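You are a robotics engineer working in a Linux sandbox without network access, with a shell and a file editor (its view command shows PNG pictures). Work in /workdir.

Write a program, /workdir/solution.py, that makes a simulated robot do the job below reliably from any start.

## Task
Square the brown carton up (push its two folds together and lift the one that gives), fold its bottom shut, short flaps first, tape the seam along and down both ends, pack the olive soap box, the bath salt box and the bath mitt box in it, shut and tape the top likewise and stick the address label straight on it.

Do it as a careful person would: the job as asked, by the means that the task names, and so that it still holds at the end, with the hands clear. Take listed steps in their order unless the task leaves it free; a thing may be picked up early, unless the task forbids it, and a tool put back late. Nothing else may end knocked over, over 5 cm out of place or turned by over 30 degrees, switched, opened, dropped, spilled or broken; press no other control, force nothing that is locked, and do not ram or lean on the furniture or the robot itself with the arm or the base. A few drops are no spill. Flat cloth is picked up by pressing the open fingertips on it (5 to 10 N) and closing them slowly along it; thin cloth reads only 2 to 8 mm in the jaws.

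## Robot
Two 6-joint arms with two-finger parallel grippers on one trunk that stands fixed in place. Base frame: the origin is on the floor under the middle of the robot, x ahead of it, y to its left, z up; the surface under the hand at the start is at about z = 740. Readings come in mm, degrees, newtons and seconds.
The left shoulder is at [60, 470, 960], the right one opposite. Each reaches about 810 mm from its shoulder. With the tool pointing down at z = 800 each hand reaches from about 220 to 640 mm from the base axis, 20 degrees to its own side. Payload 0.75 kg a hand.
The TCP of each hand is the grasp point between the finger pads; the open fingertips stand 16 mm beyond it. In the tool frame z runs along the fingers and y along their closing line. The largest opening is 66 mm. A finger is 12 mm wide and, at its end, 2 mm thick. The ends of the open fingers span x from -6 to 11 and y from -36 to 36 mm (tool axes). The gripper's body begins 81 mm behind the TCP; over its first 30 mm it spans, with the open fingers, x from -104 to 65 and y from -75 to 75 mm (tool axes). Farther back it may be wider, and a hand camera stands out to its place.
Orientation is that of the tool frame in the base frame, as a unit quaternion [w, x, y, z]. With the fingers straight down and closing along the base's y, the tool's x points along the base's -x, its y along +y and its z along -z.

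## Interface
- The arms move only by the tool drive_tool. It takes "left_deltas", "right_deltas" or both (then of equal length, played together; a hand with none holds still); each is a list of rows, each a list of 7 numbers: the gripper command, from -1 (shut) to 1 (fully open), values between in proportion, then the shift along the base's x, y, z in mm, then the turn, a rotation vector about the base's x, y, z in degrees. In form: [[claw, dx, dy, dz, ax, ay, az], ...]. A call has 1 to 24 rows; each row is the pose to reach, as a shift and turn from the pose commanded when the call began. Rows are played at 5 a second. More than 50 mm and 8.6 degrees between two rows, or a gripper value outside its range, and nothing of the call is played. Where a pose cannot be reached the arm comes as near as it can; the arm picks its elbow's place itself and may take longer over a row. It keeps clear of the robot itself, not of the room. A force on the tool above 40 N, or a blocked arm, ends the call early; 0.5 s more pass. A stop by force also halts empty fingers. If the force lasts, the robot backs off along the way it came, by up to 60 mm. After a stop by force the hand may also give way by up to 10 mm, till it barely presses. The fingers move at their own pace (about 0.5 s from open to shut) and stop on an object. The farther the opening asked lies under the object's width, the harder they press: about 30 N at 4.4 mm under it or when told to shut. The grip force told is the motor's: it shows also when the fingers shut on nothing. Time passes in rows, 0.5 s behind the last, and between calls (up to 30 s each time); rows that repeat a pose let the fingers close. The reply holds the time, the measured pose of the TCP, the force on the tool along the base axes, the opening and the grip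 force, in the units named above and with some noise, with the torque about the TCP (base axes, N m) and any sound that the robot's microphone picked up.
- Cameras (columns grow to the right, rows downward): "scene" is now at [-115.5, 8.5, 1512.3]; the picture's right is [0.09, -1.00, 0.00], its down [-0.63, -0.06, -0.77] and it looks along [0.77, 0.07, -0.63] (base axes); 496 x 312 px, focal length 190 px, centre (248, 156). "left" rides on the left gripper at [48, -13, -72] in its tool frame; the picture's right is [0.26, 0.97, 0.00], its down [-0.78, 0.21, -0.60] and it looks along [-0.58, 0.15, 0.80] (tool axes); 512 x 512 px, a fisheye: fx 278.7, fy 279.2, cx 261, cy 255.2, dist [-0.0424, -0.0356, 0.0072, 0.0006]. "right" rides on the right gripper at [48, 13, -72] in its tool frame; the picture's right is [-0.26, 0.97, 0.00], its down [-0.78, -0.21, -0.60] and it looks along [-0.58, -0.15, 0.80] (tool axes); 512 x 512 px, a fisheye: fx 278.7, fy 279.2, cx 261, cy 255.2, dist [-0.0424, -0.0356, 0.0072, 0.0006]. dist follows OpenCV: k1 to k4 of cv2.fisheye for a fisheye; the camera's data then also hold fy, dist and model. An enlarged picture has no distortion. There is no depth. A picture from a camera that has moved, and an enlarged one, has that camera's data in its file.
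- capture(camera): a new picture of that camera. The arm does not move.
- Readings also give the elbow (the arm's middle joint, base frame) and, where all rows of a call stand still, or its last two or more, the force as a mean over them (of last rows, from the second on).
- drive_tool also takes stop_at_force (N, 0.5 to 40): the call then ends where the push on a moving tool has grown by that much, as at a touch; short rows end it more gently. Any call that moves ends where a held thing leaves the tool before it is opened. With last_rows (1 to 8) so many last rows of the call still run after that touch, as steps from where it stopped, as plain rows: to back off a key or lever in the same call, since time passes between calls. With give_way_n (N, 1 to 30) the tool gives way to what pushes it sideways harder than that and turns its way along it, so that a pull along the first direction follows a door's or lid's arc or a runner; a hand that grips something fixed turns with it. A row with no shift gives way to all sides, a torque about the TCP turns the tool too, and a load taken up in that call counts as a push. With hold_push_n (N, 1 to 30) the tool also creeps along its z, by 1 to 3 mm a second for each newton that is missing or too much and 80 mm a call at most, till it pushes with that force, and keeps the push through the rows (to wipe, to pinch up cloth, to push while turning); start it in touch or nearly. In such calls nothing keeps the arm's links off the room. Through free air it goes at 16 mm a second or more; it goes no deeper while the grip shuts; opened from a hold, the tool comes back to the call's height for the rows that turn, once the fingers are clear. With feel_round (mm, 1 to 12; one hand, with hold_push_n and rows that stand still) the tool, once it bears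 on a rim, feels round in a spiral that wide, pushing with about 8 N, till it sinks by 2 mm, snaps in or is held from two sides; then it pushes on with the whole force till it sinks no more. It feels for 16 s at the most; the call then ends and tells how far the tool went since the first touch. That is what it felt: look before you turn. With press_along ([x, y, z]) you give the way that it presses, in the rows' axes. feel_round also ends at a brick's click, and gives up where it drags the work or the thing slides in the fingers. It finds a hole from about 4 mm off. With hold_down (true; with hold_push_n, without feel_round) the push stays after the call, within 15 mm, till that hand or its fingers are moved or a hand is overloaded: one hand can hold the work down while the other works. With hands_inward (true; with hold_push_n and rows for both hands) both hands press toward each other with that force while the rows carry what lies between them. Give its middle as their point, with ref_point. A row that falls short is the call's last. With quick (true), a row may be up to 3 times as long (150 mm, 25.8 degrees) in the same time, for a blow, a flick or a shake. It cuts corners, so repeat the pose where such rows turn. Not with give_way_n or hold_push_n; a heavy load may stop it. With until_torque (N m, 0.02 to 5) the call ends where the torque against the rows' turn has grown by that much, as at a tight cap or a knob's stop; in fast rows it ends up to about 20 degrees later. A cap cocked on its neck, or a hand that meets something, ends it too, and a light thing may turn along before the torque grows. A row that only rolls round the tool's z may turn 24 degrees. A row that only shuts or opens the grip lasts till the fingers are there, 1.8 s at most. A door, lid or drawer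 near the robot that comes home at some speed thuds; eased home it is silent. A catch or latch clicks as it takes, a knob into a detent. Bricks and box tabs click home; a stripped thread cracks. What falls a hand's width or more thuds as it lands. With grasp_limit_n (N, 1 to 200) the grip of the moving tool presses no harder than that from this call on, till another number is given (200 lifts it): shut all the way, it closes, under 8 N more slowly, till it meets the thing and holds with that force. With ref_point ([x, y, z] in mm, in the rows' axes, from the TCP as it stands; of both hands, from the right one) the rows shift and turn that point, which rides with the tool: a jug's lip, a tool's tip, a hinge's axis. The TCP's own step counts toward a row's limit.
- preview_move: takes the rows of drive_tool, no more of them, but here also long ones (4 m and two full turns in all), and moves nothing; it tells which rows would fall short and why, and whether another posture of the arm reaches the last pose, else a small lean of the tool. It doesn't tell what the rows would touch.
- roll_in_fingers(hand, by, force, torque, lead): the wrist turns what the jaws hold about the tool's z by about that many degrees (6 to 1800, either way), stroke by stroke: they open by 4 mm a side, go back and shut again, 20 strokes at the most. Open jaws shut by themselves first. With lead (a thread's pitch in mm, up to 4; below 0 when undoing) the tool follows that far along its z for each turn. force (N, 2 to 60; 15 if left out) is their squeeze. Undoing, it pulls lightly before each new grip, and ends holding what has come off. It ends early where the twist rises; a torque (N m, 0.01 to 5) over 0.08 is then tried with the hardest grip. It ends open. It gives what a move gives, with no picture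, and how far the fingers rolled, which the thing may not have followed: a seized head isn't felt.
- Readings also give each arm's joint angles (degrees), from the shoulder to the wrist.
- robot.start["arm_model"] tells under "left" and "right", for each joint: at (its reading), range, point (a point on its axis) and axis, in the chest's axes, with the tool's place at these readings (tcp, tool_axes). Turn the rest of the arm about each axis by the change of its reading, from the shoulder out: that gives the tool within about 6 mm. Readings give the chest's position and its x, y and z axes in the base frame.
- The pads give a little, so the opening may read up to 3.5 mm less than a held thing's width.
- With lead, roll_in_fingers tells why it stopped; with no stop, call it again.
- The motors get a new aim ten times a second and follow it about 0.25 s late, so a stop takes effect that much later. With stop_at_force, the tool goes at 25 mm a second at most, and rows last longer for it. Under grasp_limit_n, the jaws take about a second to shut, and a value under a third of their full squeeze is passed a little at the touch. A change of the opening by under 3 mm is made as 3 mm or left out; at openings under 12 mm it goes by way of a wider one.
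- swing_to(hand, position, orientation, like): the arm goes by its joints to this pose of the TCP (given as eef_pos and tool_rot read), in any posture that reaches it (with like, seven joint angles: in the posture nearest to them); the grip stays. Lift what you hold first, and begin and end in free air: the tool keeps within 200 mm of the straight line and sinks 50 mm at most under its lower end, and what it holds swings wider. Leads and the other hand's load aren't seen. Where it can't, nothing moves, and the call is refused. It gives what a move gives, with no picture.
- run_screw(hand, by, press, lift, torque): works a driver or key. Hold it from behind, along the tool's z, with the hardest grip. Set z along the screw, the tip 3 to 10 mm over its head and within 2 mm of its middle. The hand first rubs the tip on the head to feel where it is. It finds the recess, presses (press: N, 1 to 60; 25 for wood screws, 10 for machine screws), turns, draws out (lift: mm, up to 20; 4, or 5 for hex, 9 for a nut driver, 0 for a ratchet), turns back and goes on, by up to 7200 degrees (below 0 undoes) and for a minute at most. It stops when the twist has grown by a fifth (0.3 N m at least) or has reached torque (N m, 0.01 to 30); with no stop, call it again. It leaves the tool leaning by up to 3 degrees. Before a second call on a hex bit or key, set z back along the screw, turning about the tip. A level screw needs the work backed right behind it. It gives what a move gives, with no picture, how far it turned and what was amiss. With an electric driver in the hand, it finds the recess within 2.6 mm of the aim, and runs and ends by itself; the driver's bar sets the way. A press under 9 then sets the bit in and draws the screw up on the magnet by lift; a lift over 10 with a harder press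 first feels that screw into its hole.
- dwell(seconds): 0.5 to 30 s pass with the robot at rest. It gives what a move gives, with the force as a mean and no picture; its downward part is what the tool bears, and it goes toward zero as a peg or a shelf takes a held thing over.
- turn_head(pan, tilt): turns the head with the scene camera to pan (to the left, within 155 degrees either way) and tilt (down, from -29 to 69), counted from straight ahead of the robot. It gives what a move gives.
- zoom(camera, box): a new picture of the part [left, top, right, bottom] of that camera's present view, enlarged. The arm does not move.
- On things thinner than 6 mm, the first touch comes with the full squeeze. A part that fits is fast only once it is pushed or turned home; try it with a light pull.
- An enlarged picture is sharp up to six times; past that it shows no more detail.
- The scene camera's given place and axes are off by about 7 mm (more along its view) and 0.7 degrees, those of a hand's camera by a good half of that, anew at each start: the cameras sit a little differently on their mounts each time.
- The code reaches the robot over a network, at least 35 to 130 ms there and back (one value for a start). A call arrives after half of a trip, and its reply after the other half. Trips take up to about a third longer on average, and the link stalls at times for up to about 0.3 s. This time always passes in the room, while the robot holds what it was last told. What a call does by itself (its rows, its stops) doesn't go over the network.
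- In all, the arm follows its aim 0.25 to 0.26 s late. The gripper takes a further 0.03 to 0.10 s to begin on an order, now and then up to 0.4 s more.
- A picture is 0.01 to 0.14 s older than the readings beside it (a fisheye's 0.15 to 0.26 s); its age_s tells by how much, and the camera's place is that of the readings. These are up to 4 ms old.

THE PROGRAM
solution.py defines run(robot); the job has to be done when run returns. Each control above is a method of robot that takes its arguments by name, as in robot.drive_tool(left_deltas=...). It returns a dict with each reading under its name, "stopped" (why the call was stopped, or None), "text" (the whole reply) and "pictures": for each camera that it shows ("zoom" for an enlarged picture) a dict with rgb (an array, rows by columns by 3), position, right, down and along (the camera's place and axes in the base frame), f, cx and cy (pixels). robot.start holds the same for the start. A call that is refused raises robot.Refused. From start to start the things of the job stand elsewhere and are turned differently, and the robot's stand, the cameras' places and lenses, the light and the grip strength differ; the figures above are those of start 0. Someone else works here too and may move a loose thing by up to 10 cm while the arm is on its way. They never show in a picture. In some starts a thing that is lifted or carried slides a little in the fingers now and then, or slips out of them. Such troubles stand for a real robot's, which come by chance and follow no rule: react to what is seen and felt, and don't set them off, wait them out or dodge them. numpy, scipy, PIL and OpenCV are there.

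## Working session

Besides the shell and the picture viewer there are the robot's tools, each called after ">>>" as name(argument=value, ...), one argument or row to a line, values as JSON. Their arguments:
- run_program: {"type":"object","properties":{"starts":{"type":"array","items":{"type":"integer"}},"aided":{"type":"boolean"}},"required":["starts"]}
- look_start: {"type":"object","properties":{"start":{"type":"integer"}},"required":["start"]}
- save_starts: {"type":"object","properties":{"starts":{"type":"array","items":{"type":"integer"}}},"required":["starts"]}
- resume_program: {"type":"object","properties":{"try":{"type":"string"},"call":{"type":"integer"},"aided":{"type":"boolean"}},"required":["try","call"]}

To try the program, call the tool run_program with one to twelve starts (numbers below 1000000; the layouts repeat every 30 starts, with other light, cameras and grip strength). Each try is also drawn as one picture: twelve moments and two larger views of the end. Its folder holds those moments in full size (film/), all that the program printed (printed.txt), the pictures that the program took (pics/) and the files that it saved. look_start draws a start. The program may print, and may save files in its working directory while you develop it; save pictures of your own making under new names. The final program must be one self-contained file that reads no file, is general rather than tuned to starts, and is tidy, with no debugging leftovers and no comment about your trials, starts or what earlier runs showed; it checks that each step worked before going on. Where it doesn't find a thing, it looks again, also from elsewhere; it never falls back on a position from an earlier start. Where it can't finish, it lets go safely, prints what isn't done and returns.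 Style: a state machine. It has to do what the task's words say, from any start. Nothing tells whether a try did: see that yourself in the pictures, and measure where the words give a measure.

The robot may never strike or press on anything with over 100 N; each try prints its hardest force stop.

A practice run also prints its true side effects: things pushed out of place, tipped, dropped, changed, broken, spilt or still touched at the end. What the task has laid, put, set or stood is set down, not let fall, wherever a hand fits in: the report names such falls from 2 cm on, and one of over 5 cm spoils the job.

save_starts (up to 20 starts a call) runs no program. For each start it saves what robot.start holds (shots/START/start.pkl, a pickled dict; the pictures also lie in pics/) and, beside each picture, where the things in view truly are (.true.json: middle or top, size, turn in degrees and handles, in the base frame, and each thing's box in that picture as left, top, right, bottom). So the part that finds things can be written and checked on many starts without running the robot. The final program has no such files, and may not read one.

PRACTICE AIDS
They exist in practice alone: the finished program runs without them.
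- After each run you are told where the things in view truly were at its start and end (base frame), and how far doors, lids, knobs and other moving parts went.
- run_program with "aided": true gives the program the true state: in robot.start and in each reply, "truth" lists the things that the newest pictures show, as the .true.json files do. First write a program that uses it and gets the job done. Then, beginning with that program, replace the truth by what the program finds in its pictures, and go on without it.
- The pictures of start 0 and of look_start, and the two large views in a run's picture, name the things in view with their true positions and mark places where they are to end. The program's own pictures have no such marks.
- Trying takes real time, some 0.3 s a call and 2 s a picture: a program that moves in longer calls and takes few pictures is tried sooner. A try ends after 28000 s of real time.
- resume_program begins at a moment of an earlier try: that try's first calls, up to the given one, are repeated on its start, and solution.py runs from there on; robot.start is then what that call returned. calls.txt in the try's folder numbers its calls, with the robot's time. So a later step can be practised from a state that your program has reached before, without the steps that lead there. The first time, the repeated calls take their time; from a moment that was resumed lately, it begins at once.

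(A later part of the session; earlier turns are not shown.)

```bash
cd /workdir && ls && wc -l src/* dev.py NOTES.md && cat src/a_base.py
```

```text
NOTES.md
__pycache__
dev.py
lib.py
lib2.py
pics
runs
shots
solution.py
src
start0
tools
v
  402 src/a_base.py
   75 src/b_model.py
  448 src/c_job.py
  124 dev.py
   51 NOTES.md
 1100 total
"""Squares a flat carton, tapes its bottom, packs three boxes, tapes its top and labels it.

Millimetres, degrees and newtons throughout, in the robot's base frame.
"""
import math
import re
from dataclasses import dataclass, field, replace

import cv2
import numpy as np
from scipy.optimize import least_squares
from scipy.spatial.transform import Rotation

# ---------------------------------------------------------------- geometry

EX, EY, EZ = np.eye(3)
LEFT, RIGHT = "left", "right"


class Trouble(Exception):
    """A step cannot be done as things stand."""


def vec(*values):
    return np.array(values, float)


def norm(v):
    return float(np.linalg.norm(v))


def unit(v):
    return np.asarray(v, float) / norm(v)


def sin(angle):
    return math.sin(math.radians(angle))


def cos(angle):
    return math.cos(math.radians(angle))


def heading(angle):
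    return vec(cos(angle), sin(angle), 0)


def bearing(v):
    return math.degrees(math.atan2(v[1], v[0]))


def wrap(angle, period=360.0):
    return (angle + period / 2) % period - period / 2


def turn_by(rotvec):
    return Rotation.from_rotvec(rotvec, degrees=True).as_matrix()


def turn(axis, angle):
    return turn_by(unit(axis) * angle)


def turn_between(start, end):
    return Rotation.from_matrix(end @ start.T).as_rotvec(degrees=True)


def tool(azimuth, tilt, roll=0.0):
    """Fingers down, their tips swung out by tilt toward azimuth, rolled about themselves."""
    return turn(EZ, azimuth) @ turn(EY, 180 - tilt) @ turn(EZ, roll)


def tool_along(fingers, closing):
    z = unit(fingers)
    y = unit(closing - z * (z @ closing))
    return np.column_stack([np.cross(y, z), y, z])


def tool_leaning(direction, lean, sideways=0.0, closing=None):
    """Fingers down, their tips swung by lean along direction and by sideways to the left of it."""
    left = np.cross(EZ, direction)
    fingers = (sin(lean) * direction - cos(lean) * EZ) * cos(sideways) + sin(sideways) * left
    return tool_along(fingers, direction * cos(lean) + EZ * sin(lean) if closing is None else closing)


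def rolled(rot, angle):
    return rot @ turn(EZ, angle)


def wrench(force, lever=(0, 0, 0)):
    return np.concatenate([force, np.cross(lever, force)])


# ---------------------------------------------------------------- arms

TABLE = 740.0
TIP = 16.0
OPENING = 66.0
SHUT, OPEN = -1.0, 1.0
UPPER_ARM, FOREARM, HAND, ELBOW_OFFSET = 305.9, 300.0, 199.7, 11.31
JOINT_LOW, JOINT_HIGH = vec(-175, -102, 14, -172, -103, -172), vec(175, 69, 176, 172, 124, 172)
JOINT_STIFFNESS = vec(55, 265, 227, 25, 110, 10) * math.radians(1) * 1000
JOINT_STEP = vec(7, 7, 10, 14, 10, 16)
MAX_ROWS = 24
NO_LOAD = np.zeros(6)
TRUNK_EDGE_X, TRUNK_EDGE_Z = 167.0, 825.0
HAND_BALLS = np.array([(0, 40, -72, 55), (0, -40, -72, 55), (-91, 0, -108, 39), (0, 0, -152, 58), (0, 0, -195, 44)])


def hand_balls(aim):
    return aim.pos + HAND_BALLS[:, :3] @ aim.rot.T


def trunk_gap(aim):
    beyond = np.maximum(hand_balls(aim)[:, [0, 2]] - (TRUNK_EDGE_X, TRUNK_EDGE_Z), 0)
    return np.min(np.hypot(*beyond.T) - HAND_BALLS[:, 3])


def hand_gap(one, other):
    distances = np.linalg.norm(hand_balls(one)[:, None] - hand_balls(other), axis=2)
    return np.min(distances - HAND_BALLS[:, 3:] - HAND_BALLS[:, 3])


def jaws(width):
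    return float(np.clip(2 * width / OPENING - 1, SHUT, OPEN))


@dataclass
class Aim:
    """A waypoint: TCP pose, grip and the wrench that the hand exerts. None keeps the last value."""
    pos: np.ndarray = None
    rot: np.ndarray = None
    grip: float = None
    load: np.ndarray = None

    def after(self, last):
        pairs = zip(vars(self).values(), vars(last).values())
        return Aim(*(old if new is None else new for new, old in pairs))

    def toward(self, other, share):
        return Aim(self.pos + share * (other.pos - self.pos),
                   turn_by(share * turn_between(self.rot, other.rot)) @ self.rot,
                   other.grip, self.load + share * (other.load - self.load))


def tip_at(point, rot, force=(0, 0, 0), grip=None):
    """Aim that puts the fingertips at point, where they exert force."""
    lever = TIP * rot[:, 2]
    return Aim(point - lever, rot, grip, wrench(np.asarray(force, float), lever))


class Arm:
    """Kinematics of one arm, and the commands that make up for its sag, friction and softness."""

    def __init__(self, side):
        self.side = side
        self.sign = 1 if side == RIGHT else -1
        self.shoulder = vec(60, -470 * self.sign, 960)
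        self.pos = self.rot = self.joints = self.width = None
        self.aim = self.planned = self.commanded = self.sent = None
        self.drag, self.trim = np.zeros(6), np.zeros(6)

    def read(self, reply):
        w, x, y, z = reply[self.side + "_tool_rot"]
        self.pos = np.array(reply[self.side + "_eef_pos"], float)
        self.rot = Rotation.from_quat([x, y, z, w]).as_matrix()
        self.joints = np.delete(np.array(reply[self.side + "_joint angles"], float), 2)
        self.width = reply[self.side + "_width"]

    def adopt_reading(self, grip):
        self.aim = Aim(self.pos, self.rot, grip, NO_LOAD)
        self.planned = self.commanded = self.joints
        self.sent = (self.pos, self.rot)

    @property
    def tip(self):
        return self.pos + TIP * self.rot[:, 2]

    @property
    def lag(self):
        return self.aim.pos - self.pos

    def chain(self, q):
        """TCP position and rotation, and each joint's axis and a point on it."""
        base = turn(EZ, self.sign * q[0])
        out, across = base[:, 0], base[:, 1]
        rise, pitch = 90 - ELBOW_OFFSET - q[1], 90 - q[1] - q[2]
        elbow = self.shoulder + UPPER_ARM * (out * cos(rise) + EZ * sin(rise))
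        forearm = base @ turn(EY, -pitch) @ turn(EX, self.sign * q[3])
        wrist = elbow + FOREARM * forearm[:, 0]
        rot = forearm @ turn(EY, q[4] + 90) @ turn(EZ, self.sign * q[5])
        axes = np.array([self.sign * EZ, across, across, self.sign * forearm[:, 0], forearm[:, 1],
                         self.sign * rot[:, 2]])
        points = np.array([self.shoulder, self.shoulder, elbow, wrist, wrist, wrist])
        return wrist + HAND * rot[:, 2], rot, axes, points

    def solve(self, pos, rot, near=None):
        """Joint angles for a pose, or None; the wrist is bent down, or as it is in near."""
        reach = pos - HAND * rot[:, 2] - self.shoulder
        span = norm(reach)
        if not 60 < span < UPPER_ARM + FOREARM - 1:
            return None
        lift = math.acos((UPPER_ARM ** 2 + span ** 2 - FOREARM ** 2) / (2 * UPPER_ARM * span))
        bend = math.acos((UPPER_ARM ** 2 + FOREARM ** 2 - span ** 2) / (2 * UPPER_ARM * FOREARM))
        rise = math.degrees(math.asin(reach[2] / span) + lift)
        pitch = rise - 180 + math.degrees(bend)
        local = (turn(EZ, bearing(reach)) @ turn(EY, -pitch)).T @ rot
        options = []
        for side in (1, -1):
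            flex = side * math.degrees(math.acos(np.clip(local[0, 2], -1, 1)))
            twist = math.degrees(math.atan2(side * local[1, 2], -side * local[2, 2]))
            roll = bearing(((turn(EX, twist) @ turn(EY, flex + 90)).T @ local)[:, 0])
            options.append(vec(self.sign * bearing(reach), 90 - ELBOW_OFFSET - rise,
                               rise + ELBOW_OFFSET - pitch, self.sign * twist, flex, self.sign * roll))
        q = options[0] if near is None else min(options, key=lambda o: abs(wrap(o[3] - near[3])))
        return q if np.all((JOINT_LOW < q) & (q < JOINT_HIGH)) else None

    def reaches(self, aims, near=None):
        last = self.aim
        for aim in aims:
            last = aim.after(last)
            q = self.solve(last.pos, last.rot, near)
            if q is None or q[2] < 34 or abs(q[4]) < 8 or trunk_gap(last) < 8:
                return False
            if near is not None and np.abs(q - near).max() > 120:
                return False
            near = q
        return True

    def yielding(self, q, load):
        """How far the joints give under a load."""
        pos, _, axes, points = self.chain(q)
        return (np.cross(axes, pos - points) @ load[:3] + axes @ load[3:]) / JOINT_STIFFNESS

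    def sag_and_friction(self, q):
        _, rot, axes, _ = self.chain(q)
        z, x = axes @ np.cross(EZ, rot[:, 2]), axes @ np.cross(EZ, rot[:, 0])
        upper, fore = sin(q[1] + ELBOW_OFFSET), sin(q[1] + q[2])
        sag = vec(0, 0.948 * upper + 0.78 * fore + 0.132 * z[2] - 0.168, 0.228 * fore + 0.138 * z[2] + 0.168,
                  0.468 * z[3] - 0.048 * x[3] - 0.03, 0.14 * z[4] - 0.077 * x[4] - 0.017, -0.17 * x[5] - 0.02)
        friction = vec(0.13, 0.216 + 0.519 * abs(sag[1]), 0.42, 0.15 + 0.19 * abs(sag[3]), 0.23, 0.14)
        return sag, 0.9 * friction

    def advance(self, aim, q=None):
        """Take aim as the next one, and return the joint angles to command for it."""
        q = self.solve(aim.pos, aim.rot, self.planned) if q is None else q
        if q is None:
            raise Trouble(f"the {self.side} arm cannot reach {np.round(aim.pos)}")
        loaded = q + self.yielding(q, aim.load)
        travel = loaded - self.planned - self.yielding(self.planned, self.aim.load)
        self.drag = np.clip(self.drag + travel / 0.08, -1, 1)
        self.aim, self.planned = aim, q
        sag, friction = self.sag_and_friction(q)
        return loaded - sag + friction * self.drag + self.trim

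    def deltas(self, rows):
        """Rows of joint angles and grip, in the form that drive_tool takes."""
        (pos, rot), poses = self.sent, [self.chain(row[:6])[:2] for row in rows]
        self.commanded, self.sent = rows[-1][:6], poses[-1]
        return [[float(row[6]), *(p - pos).tolist(), *turn_between(rot, r).tolist()] for row, (p, r) in zip(rows, poses)]

    def correct(self):
        """Learn from where the joints have come to rest."""
        q = self.solve(self.pos, self.rot, self.planned)
        error = self.planned - (self.joints if q is None else q)
        for j in np.flatnonzero(np.abs(error) > 0.05):
            if error[j] * self.drag[j] > 0 and abs(self.drag[j]) > 0.5:
                self.trim[j] += np.clip(error[j], -1.5, 1.5)
            else:
                self.drag[j] = 0.8 * np.sign(error[j])


def sample(track, time):
    index = min(max(math.ceil(time - 1e-9), 1), len(track) - 1)
    share = np.clip(index - time, 0, 1)
    return np.append(track[index, :6] + share * (track[index - 1, :6] - track[index, :6]), track[index, 6])


def eased(tracks, start, end, care):
    """Times along the tracks for one call. A straight elbow that starts abruptly reads as a blow."""
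    times = [start, start]
    while times[-1] < end and len(times) < MAX_ROWS + 2:
        rate = 1 / care
        for track in tracks:
            before, here, ahead = (sample(track, t)[:6] for t in (times[-2], times[-1], times[-1] + 1))
            step = np.abs(ahead - here) + 1e-9
            speed = max((here[2] - before[2]) * np.sign(ahead[2] - here[2]), 0)
            gain = np.interp(here[2], (45, 60, 75, 100), (0.7, 1.4, 3, 7)) / care
            rate = min(rate, (speed + gain) / step[2], np.min(JOINT_STEP / step))
        times.append(min(times[-1] + rate, end))
    return times[2:]


class Rig:
    """Both arms of the robot."""

    def __init__(self, robot):
        self.robot = robot
        self.left, self.right = Arm(LEFT), Arm(RIGHT)
        self.rips = 0
        self.read(robot.start)
        for arm in self.arms:
            arm.adopt_reading(jaws(arm.width))

    @property
    def arms(self):
        return self.left, self.right

    def read(self, reply):
        for arm in self.arms:
            arm.read(reply)
        self.rips += len(re.findall(r"\brip\b", reply["text"]))
        return reply

    def wait(self, seconds):
        parts = math.ceil(seconds / 30)
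        for _ in range(parts):
            self.read(self.robot.dwell(seconds=seconds / parts))

    def swing(self, arm, aim, near=None):
        """Through free air, by the joints."""
        aim = replace(aim.after(arm.aim), grip=arm.aim.grip)
        q = arm.solve(aim.pos, aim.rot, near)
        if q is None:
            raise Trouble(f"the {arm.side} arm cannot reach {np.round(aim.pos)}")
        arm.trim = np.zeros(6)
        arm.commanded = arm.advance(aim, q)
        arm.sent = pos, rot = arm.chain(arm.commanded)[:2]
        x, y, z, w = Rotation.from_matrix(rot).as_quat().tolist()
        reply = self.read(self.robot.swing_to(hand=arm.side, position=pos.tolist(), orientation=[w, x, y, z],
                                              like=np.insert(q, 2, 0).tolist()))
        if reply["stopped"]:
            self.give_up(reply["stopped"])

    def move(self, routes, step=28.0, swivel=6.0, pause=0, **options):
        """Drive the arms along their waypoints together, in rows of at most step and swivel."""
        routes = {arm: route if isinstance(route, list) else [route] for arm, route in routes.items()}
        rows = {arm: [] for arm in routes}
        for i in range(max(map(len, routes.values()))):
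            legs = {arm: (arm.aim, route[min(i, len(route) - 1)].after(arm.aim)) for arm, route in routes.items()}
            count = max(max(norm(b.pos - a.pos) / step, norm(turn_between(a.rot, b.rot)) / swivel,
                            norm(b.load[:3] - a.load[:3]) / 4, 1) for a, b in legs.values())
            count = math.ceil(count - 1e-6)
            for arm, (a, b) in legs.items():
                for j in range(count):
                    rows[arm].append(np.append(arm.advance(a.toward(b, (j + 1) / count)), b.grip))
        self.play({arm: poses + poses[-1:] * pause for arm, poses in rows.items()}, options)

    def play(self, rows, options, care=1):
        """Send rows of joint angles and grip. After a stop by force, go on more gently, twice at most."""
        tracks = {arm: np.array([np.append(arm.commanded, track[0][6]), *track]) for arm, track in rows.items()}
        end, now = len(next(iter(rows.values()))), 0.0
        while now < end:
            times = eased(tracks.values(), now, end, care)
            deltas = {arm.side + "_deltas": arm.deltas([sample(track, t) for t in times]) for arm, track in tracks.items()}
            reply = self.read(self.robot.drive_tool(**deltas, **options))
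            forced = re.search(r"row (\d+).*the force on the tool passed", reply["stopped"] or "")
            if forced and care < 4:
                return self.play(self.remainder(tracks, max(int(times[int(forced[1]) - 1]) - 2, 0)), options, 2 * care)
            if reply["stopped"] or "out of reach" in reply["text"]:
                self.give_up(reply["stopped"] or "out of reach")
            now = times[-1]

    def remainder(self, tracks, first):
        """Rows that lead both arms from where they were stopped back onto their tracks."""
        count, rows = len(next(iter(tracks.values()))) - first, {}
        for arm in self.arms:
            rest = tracks[arm][first:] if arm in tracks else np.tile(np.append(arm.commanded, arm.aim.grip), (count, 1))
            rows[arm] = [*np.linspace(np.append(arm.joints, rest[0, 6]), rest[0], 4)[1:-1], *rest]
            arm.commanded, arm.sent = arm.joints, (arm.pos, arm.rot)
        return rows

    def give_up(self, reason):
        for arm in self.arms:
            arm.adopt_reading(arm.aim.grip)
        raise Trouble(f"a move was stopped ({reason})")

    def go(self, arm, *route, **options):
        self.move({arm: list(route)}, **options)

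    def shift(self, arm, offset, **options):
        self.go(arm, Aim(arm.aim.pos + offset), **options)

    def grip(self, arm, grip, **options):
        self.go(arm, Aim(grip=grip), pause=4, **options)

    def settle(self, *arms, tolerance=1.0):
        for _ in range(4):
            astray = [arm for arm in arms if norm(arm.lag) > tolerance]
            if not astray:
                return
            for arm in astray:
                arm.correct()
            self.move({arm: Aim() for arm in astray})

    def press(self, arm, force):
        """Push with the fingertips from where they are."""
        self.go(arm, tip_at(arm.pos + TIP * arm.aim.rot[:, 2], arm.aim.rot, force))

    def relax(self, *arms):
        self.move({arm: Aim(load=NO_LOAD) for arm in arms})
```

```bash
cd /workdir && cat src/b_model.py && cat dev.py
```

```text
# ---------------------------------------------------------------- the things

LENGTH, WIDTH, HEIGHT, FLAP, CARD = 200.0, 140.0, 96.0, 70.0, 3.5
FRONT, RIGHT_WALL, BACK, LEFT_WALL = range(4)
BOTTOM, TOP = -1, 1
BACK_BOTTOM = (BACK, BOTTOM)
WORK_HEADING = 150.0


@dataclass
class Carton:
    """Origin: middle of the front wall's inner face. Axes: along it, bottom to top, and inward."""
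    origin: np.ndarray
    axes: np.ndarray
    shear: float = 2.0
    flaps: dict = field(default_factory=lambda: {(w, e): 0.0 for w in range(4) for e in (BOTTOM, TOP)})

    def point(self, u, v, w):
        return self.origin + self.axes @ vec(u, v, w)

    @property
    def middle(self):
        return self.point(WIDTH / 2 * cos(self.shear), 0, WIDTH / 2 * sin(self.shear))

    def wall_frame(self, wall):
        """Middle of a wall's inner face, the vector along it and its outward normal."""
        long, short = self.axes @ vec(LENGTH, 0, 0), self.axes @ vec(cos(self.shear), 0, sin(self.shear)) * WIDTH
        along, across = ((long, -short), (short, long), (-long, short), (-short, -long))[wall]
        return self.middle + across / 2, along, np.cross(self.axes[:, 1], unit(along))

    def flap_frame(self, flap):
        """Middle of a flap's hinge, the vector along it, the way to its free edge and its outward normal."""
        middle, along, normal = self.wall_frame(flap[0])
        axial, angle = flap[1] * self.axes[:, 1], self.flaps[flap]
        return (middle + axial * (HEIGHT / 2 - flap[0] % 2 * CARD), along, axial * cos(angle) - normal * sin(angle),
                normal * cos(angle) + axial * sin(angle))

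    def standing(self, spot, direction, bottom_up):
        u, v = -heading(direction), -EZ if bottom_up else EZ
        moved = replace(self, origin=np.zeros(3), axes=np.column_stack([u, v, np.cross(u, v)]))
        height = HEIGHT / 2 + (FLAP if bottom_up else 2 * CARD)
        return replace(moved, origin=vec(spot[0], spot[1], TABLE + height) - moved.middle)



GUN_WEIGHT, ROLLER_RADIUS, GUN_TILT = 5.0, 12.5, 30.0
ROLLER, GUN_MASS_CENTRE, GUN_GRASP = vec(137, -51, 0), vec(15, -5, 0), vec(-54, -18, -21)
GUN_NOSE = vec(144, -58, -29)


@dataclass
class Gun:
    """Axes: from handle to nose, from roller to blade, and upward as it lies. Once held, also the tool's pose in these."""
    origin: np.ndarray
    axes: np.ndarray
    hand_pos: np.ndarray = None
    hand_rot: np.ndarray = None

    def aim(self, roller, axes, force=(0, 0, 0), borne=1.0):
        """Aim that carries the gun with its roller at a point, where it exerts force."""
        lever = axes @ (ROLLER - self.hand_pos)
        load = wrench(borne * GUN_WEIGHT * EZ, axes @ (GUN_MASS_CENTRE - self.hand_pos)) + wrench(np.asarray(force, float), lever)
        return Aim(roller - lever, axes @ self.hand_rot, SHUT, load)

    def hanging(self, roller, run, lean, force=(0, 0, 0)):
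        """The same with the nose down and the handle leaning ahead along run."""
        nose, up = -sin(lean) * run - cos(lean) * EZ, np.cross(EZ, run)
        return self.aim(roller, np.column_stack([nose, np.cross(up, nose), up]), force)

    def tipped(self, angle, height=0.0):
        """Aim with the gun tipped up on its nose, where it lies: so its weight does not twist it in the jaws."""
        axes = turn(EZ, -0.65 * angle) @ turn(self.axes @ heading(55), angle) @ self.axes
        nose = self.origin + self.axes @ GUN_NOSE + height * EZ
        return self.aim(nose + axes @ (ROLLER - GUN_NOSE), axes, (0, 0, 0 if height else -2))
"""dev harness: builds the program from src/, logs, saves the job at each state, resumes"""
import sys,os,glob,pickle,types,builtins,traceback,re
import numpy as np
np.set_printoptions(precision=1,suppress=True,linewidth=200)
def source(): return ''.join(open(f).read() for f in sorted(glob.glob('/workdir/src/[a-z]_*.py')))
M=types.ModuleType('prog'); sys.modules['prog']=M
open('/tmp/prog.py','w').write(source()); exec(compile(source(),'/tmp/prog.py','exec'),M.__dict__)
from prog import *
def log(*a,**k):
    with open('log.txt','a') as f: builtins.print(*a,file=f,**k)
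M.print=log
def ii(v): return '('+','.join(str(int(round(x))) for x in v)+')'
class Tap:
    live=None
    def __init__(s,robot): Tap.live=robot; s.n=0; s.truth={}; s.loud=False; s.rig=None; s.note(robot.start)
    @property
    def start(s): return Tap.live.start
    @property
    def Refused(s): return Tap.live.Refused
    def note(s,r):
        for t in r.get('truth') or []: s.truth[t['name']]=dict(t,call=s.n)
    def __getattr__(s,name):
        if name.startswith('__'): raise AttributeError(name)
        def f(**k):
            r=getattr(Tap.live,name)(**k); s.n+=1; s.note(r); s.last=r if 'left_eef_pos' in r else None
            x=' | '.join(l[:200] for l in r['text'].split('\n') if l and not l.startswith(('stops so far','time_s','left_','right_','chest','head pan','left joints allow','right joints allow')))
            if name in('drive_tool','swing_to','dwell') and (s.loud or x):
                o=f'[{s.n}] {name[:5]}'
                for a in s.rig.arms:
                    if a.side+'_deltas' in k or k.get('hand')==a.side:
                        p=np.array(r[a.side+'_eef_pos']); o+=f" {a.side[0].upper()} p{ii(p)} e{np.round(p-a.aim.pos,1)} F{ii(r[a.side+'_force'])} w{r[a.side+'_width']:.1f}"
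                log(o,x)
            return r
        return f
NAMES={FRONT:'front',RIGHT_WALL:'right',BACK:'back',LEFT_WALL:'left'}
def true_carton(tap,prior):
    T={k[13:]:t for k,t in tap.truth.items() if k.startswith('brown carton') and t['call']==tap.n}
    c=replace(prior,flaps=dict(prior.flaps))
    for w in ('left wall','right wall'):
        if w in T: c.shear=T[w]['now']
    if 'back wall' in T: c.shear=180-T['back wall']['now']
    obs=[]
    for w,n in NAMES.items():
        k=n+' wall' if w else ''
        if k in T: obs.append((w,None,np.array(T[k]['centre'],float)))
        for e,m in ((BOTTOM,'bottom'),(TOP,'top')):
            t=T.get(f'{n} {m} flap')
            if t: c.flaps[w,e]=t['now']; obs.append((w,e,np.array(t['centre'],float)))
    def mk(x): return replace(c,origin=prior.origin+x[:3],axes=turn_by(x[3:])@prior.axes)
    def res(x):
        d=mk(x); o=[x*1e-3]
        for w,e,p in obs:
            if e is None: m,a,n=d.wall_frame(w); o.append(m+n*CARD/2-p)
            else: h,a,out,n=d.flap_frame((w,e)); o.append(h+out*FLAP/2+n*CARD/2-p)
        return np.concatenate(o)
    r=least_squares(res,np.zeros(6),loss='soft_l1',f_scale=1.5); d=mk(r.x); d.err=np.abs(r.fun).max(); d.seen=len(obs); return d
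def show(c): return f"mid{ii(c.middle)} u{bearing(c.axes[:,0]):.0f} uz={np.degrees(np.arcsin(c.axes[2,0])):.0f} vz={np.degrees(np.arcsin(np.clip(c.axes[2,1],-1,1))):.0f} th={c.shear:.0f} B{ii([c.flaps[w,BOTTOM] for w in range(4)])} T{ii([c.flaps[w,TOP] for w in range(4)])}"
def proj(p,X):
    d=np.asarray(X,float)-p['position']; x,y,z=d@p['right'],d@p['down'],d@p['along']
    return np.stack([p['cx']+p['f']*x/z,p['cy']+p['f']*y/z],-1)
class TrueEye:
    def __init__(s,tap): s.tap=tap; s.last=None
    def survey(s):
        s.tap.turn_head(pan=0,tilt=50); s.cam={k:v for k,v in s.tap.capture(camera='scene')['pictures']['scene'].items() if k!='rgb'}
    def zoom(s,X,half=250):
        c=proj(s.cam,X); h=half*s.cam['f']/((np.asarray(X)-s.cam['position'])@s.cam['along']); v=h*312/496
        c=np.clip(c,[h,v],[496-h,312-v])
        return s.tap.zoom(camera='scene',box=[int(c[0]-h),int(c[1]-v),int(c[0]+h),int(c[1]+v)])['pictures']['zoom']
    def flat_carton(s):
        T=s.tap.truth; yaw=T['brown carton inside']['yaw']
        c=vec(*T['brown carton']['centre']) if 'brown carton' in T else vec(*T['brown carton back wall']['centre'])-140*heading(yaw)
        s.last=Carton(vec(*c[:2],TABLE+CARD),turn(EZ,yaw)); return s.last
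    def carton(s,prior,tag='look'):
        s.zoom(prior.middle,300); c=true_carton(s.tap,prior)
        for off,half in ((40*EZ,130),(60*EZ+60*EY,70),(60*EZ-60*EY,70)):
            if c.seen<3: s.zoom(prior.middle+off,half); d=true_carton(s.tap,c); c=d if d.seen>2 else c
        if 1: log(f'  {tag}[{s.tap.n}]',show(c),f'err {c.err:.0f} n{c.seen}')
        if tag=='look':
            k=int(np.argmax(np.abs(prior.axes[2]))); up=np.sign(prior.axes[2,k])*EZ
            ax=np.cross(c.axes[:,k],up); m=c.middle
            if norm(ax)>1e-9: c.axes=turn(ax,np.degrees(np.arcsin(min(1,norm(ax)))))@c.axes
            c.origin=c.origin+m-c.middle; c.origin[2]=prior.origin[2]; s.last=c
        return c
    def note(s,tag): s.carton(s.last,tag)
    def gun(s):
        t=s.tap.truth['red tape gun']; return Gun(vec(*t['centre']),turn(EZ,t['yaw']))
    def note_gun(s,job,half=200):
        g,a=job.gun,job.right; G=a.rot@g.hand_rot.T; o=a.pos-G@g.hand_pos
        s.zoom(o+G@vec(80,-30,0),half); t=s.tap.truth['red tape gun']
        top,run,across=job.seam; d=o+G@ROLLER-top+103.5*run; log('  roller u,w,z',ii([d@run,d@across,d[2]]),f'lean {np.degrees(np.arcsin(-G[:,0]@run)):.0f}',end='')
        log(f"  gun[{s.tap.n}] true-believed in gun axes{ii(G.T@(vec(*t['centre'])-o))} yaw {t['yaw']} tilt {t.get('tilt')} w{a.width:.1f} q{ii(a.joints)}",[k for k,t in s.tap.truth.items() if 'tape' in k and 'gun' not in k and t['call']==s.tap.n])
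    def lane(s):
        T=s.tap.truth; g=T['red tape gun']; gy=(vec(*g['centre'])+turn(EZ,g['yaw'])@vec(32,8,0))[1]+53
        def edge(t):
            k=np.linspace(-.5,.5,9); P=np.array([vec(*t['centre'])+i*t['size'][0]*heading(t['yaw'])+j*t['size'][1]*heading(t['yaw']+90) for i in k for j in k])
            P=P[(P[:,0]>335)&(P[:,0]<595)]; return P[:,1].min() if len(P) else 999
        by=min(edge(t) for k,t in T.items() if k.endswith(' box'))
        return gy,edge(T['gift board']) if 'gift board' in T else by-25,by
    def flat_place(s):
        gy,bd,by=s.lane(); y=min(gy+50+240,bd-12-100); y=max(y,(gy+bd)/2+70 if bd-gy<400 else y)
        return Carton(vec(465,y,TABLE+CARD),turn(EZ,-90))
    def squaring_place(s):
        gy,bd,by=s.lane(); y=np.clip(0,gy+215,by-232) if by-gy>447 else by-232
        return vec(465,y,TABLE+CARD)
    def work_spot(s): return vec(385,max(-20,s.lane()[0]+135),TABLE)
def go(robot,resume=None,until=None,loud=(),first=None,eye=TrueEye):
    """resume=(run prefix,call); stops before state until"""
    if resume:
        Tap.live=robot; saves=pickle.load(open(glob.glob(f'/workdir/runs/{resume[0]}*/state.pkl')[0],'rb'))
        saves={k:v for k,v in saves.items() if k<=resume[1]}; job=pickle.loads(saves[resume[1]]); tap=job.rig.robot
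        if first: job.state=first
        job.rig.__dict__.setdefault('rips',0)
        for a in job.rig.arms:
            if not hasattr(a,'commanded'): q=a.solve(*a.sent,a.planned); a.commanded=a.planned if q is None else q
    else:
        saves={}; tap=Tap(robot); job=Job(tap,eye(tap) if eye else None); tap.rig=job.rig
    try:
        while True:
            saves[tap.n]=pickle.dumps(job); pickle.dump(saves,open('state.pkl','wb')); log(f'== {job.state} @{tap.n}')
            if job.state is None or job.state==until: break
            tap.loud=job.state in loud or loud=='all'; job.step()
    except Exception as e:
        log('!!',repr(e),[f'{f.name}:{f.lineno}' for f in traceback.extract_tb(e.__traceback__)][2:])
    return job
```

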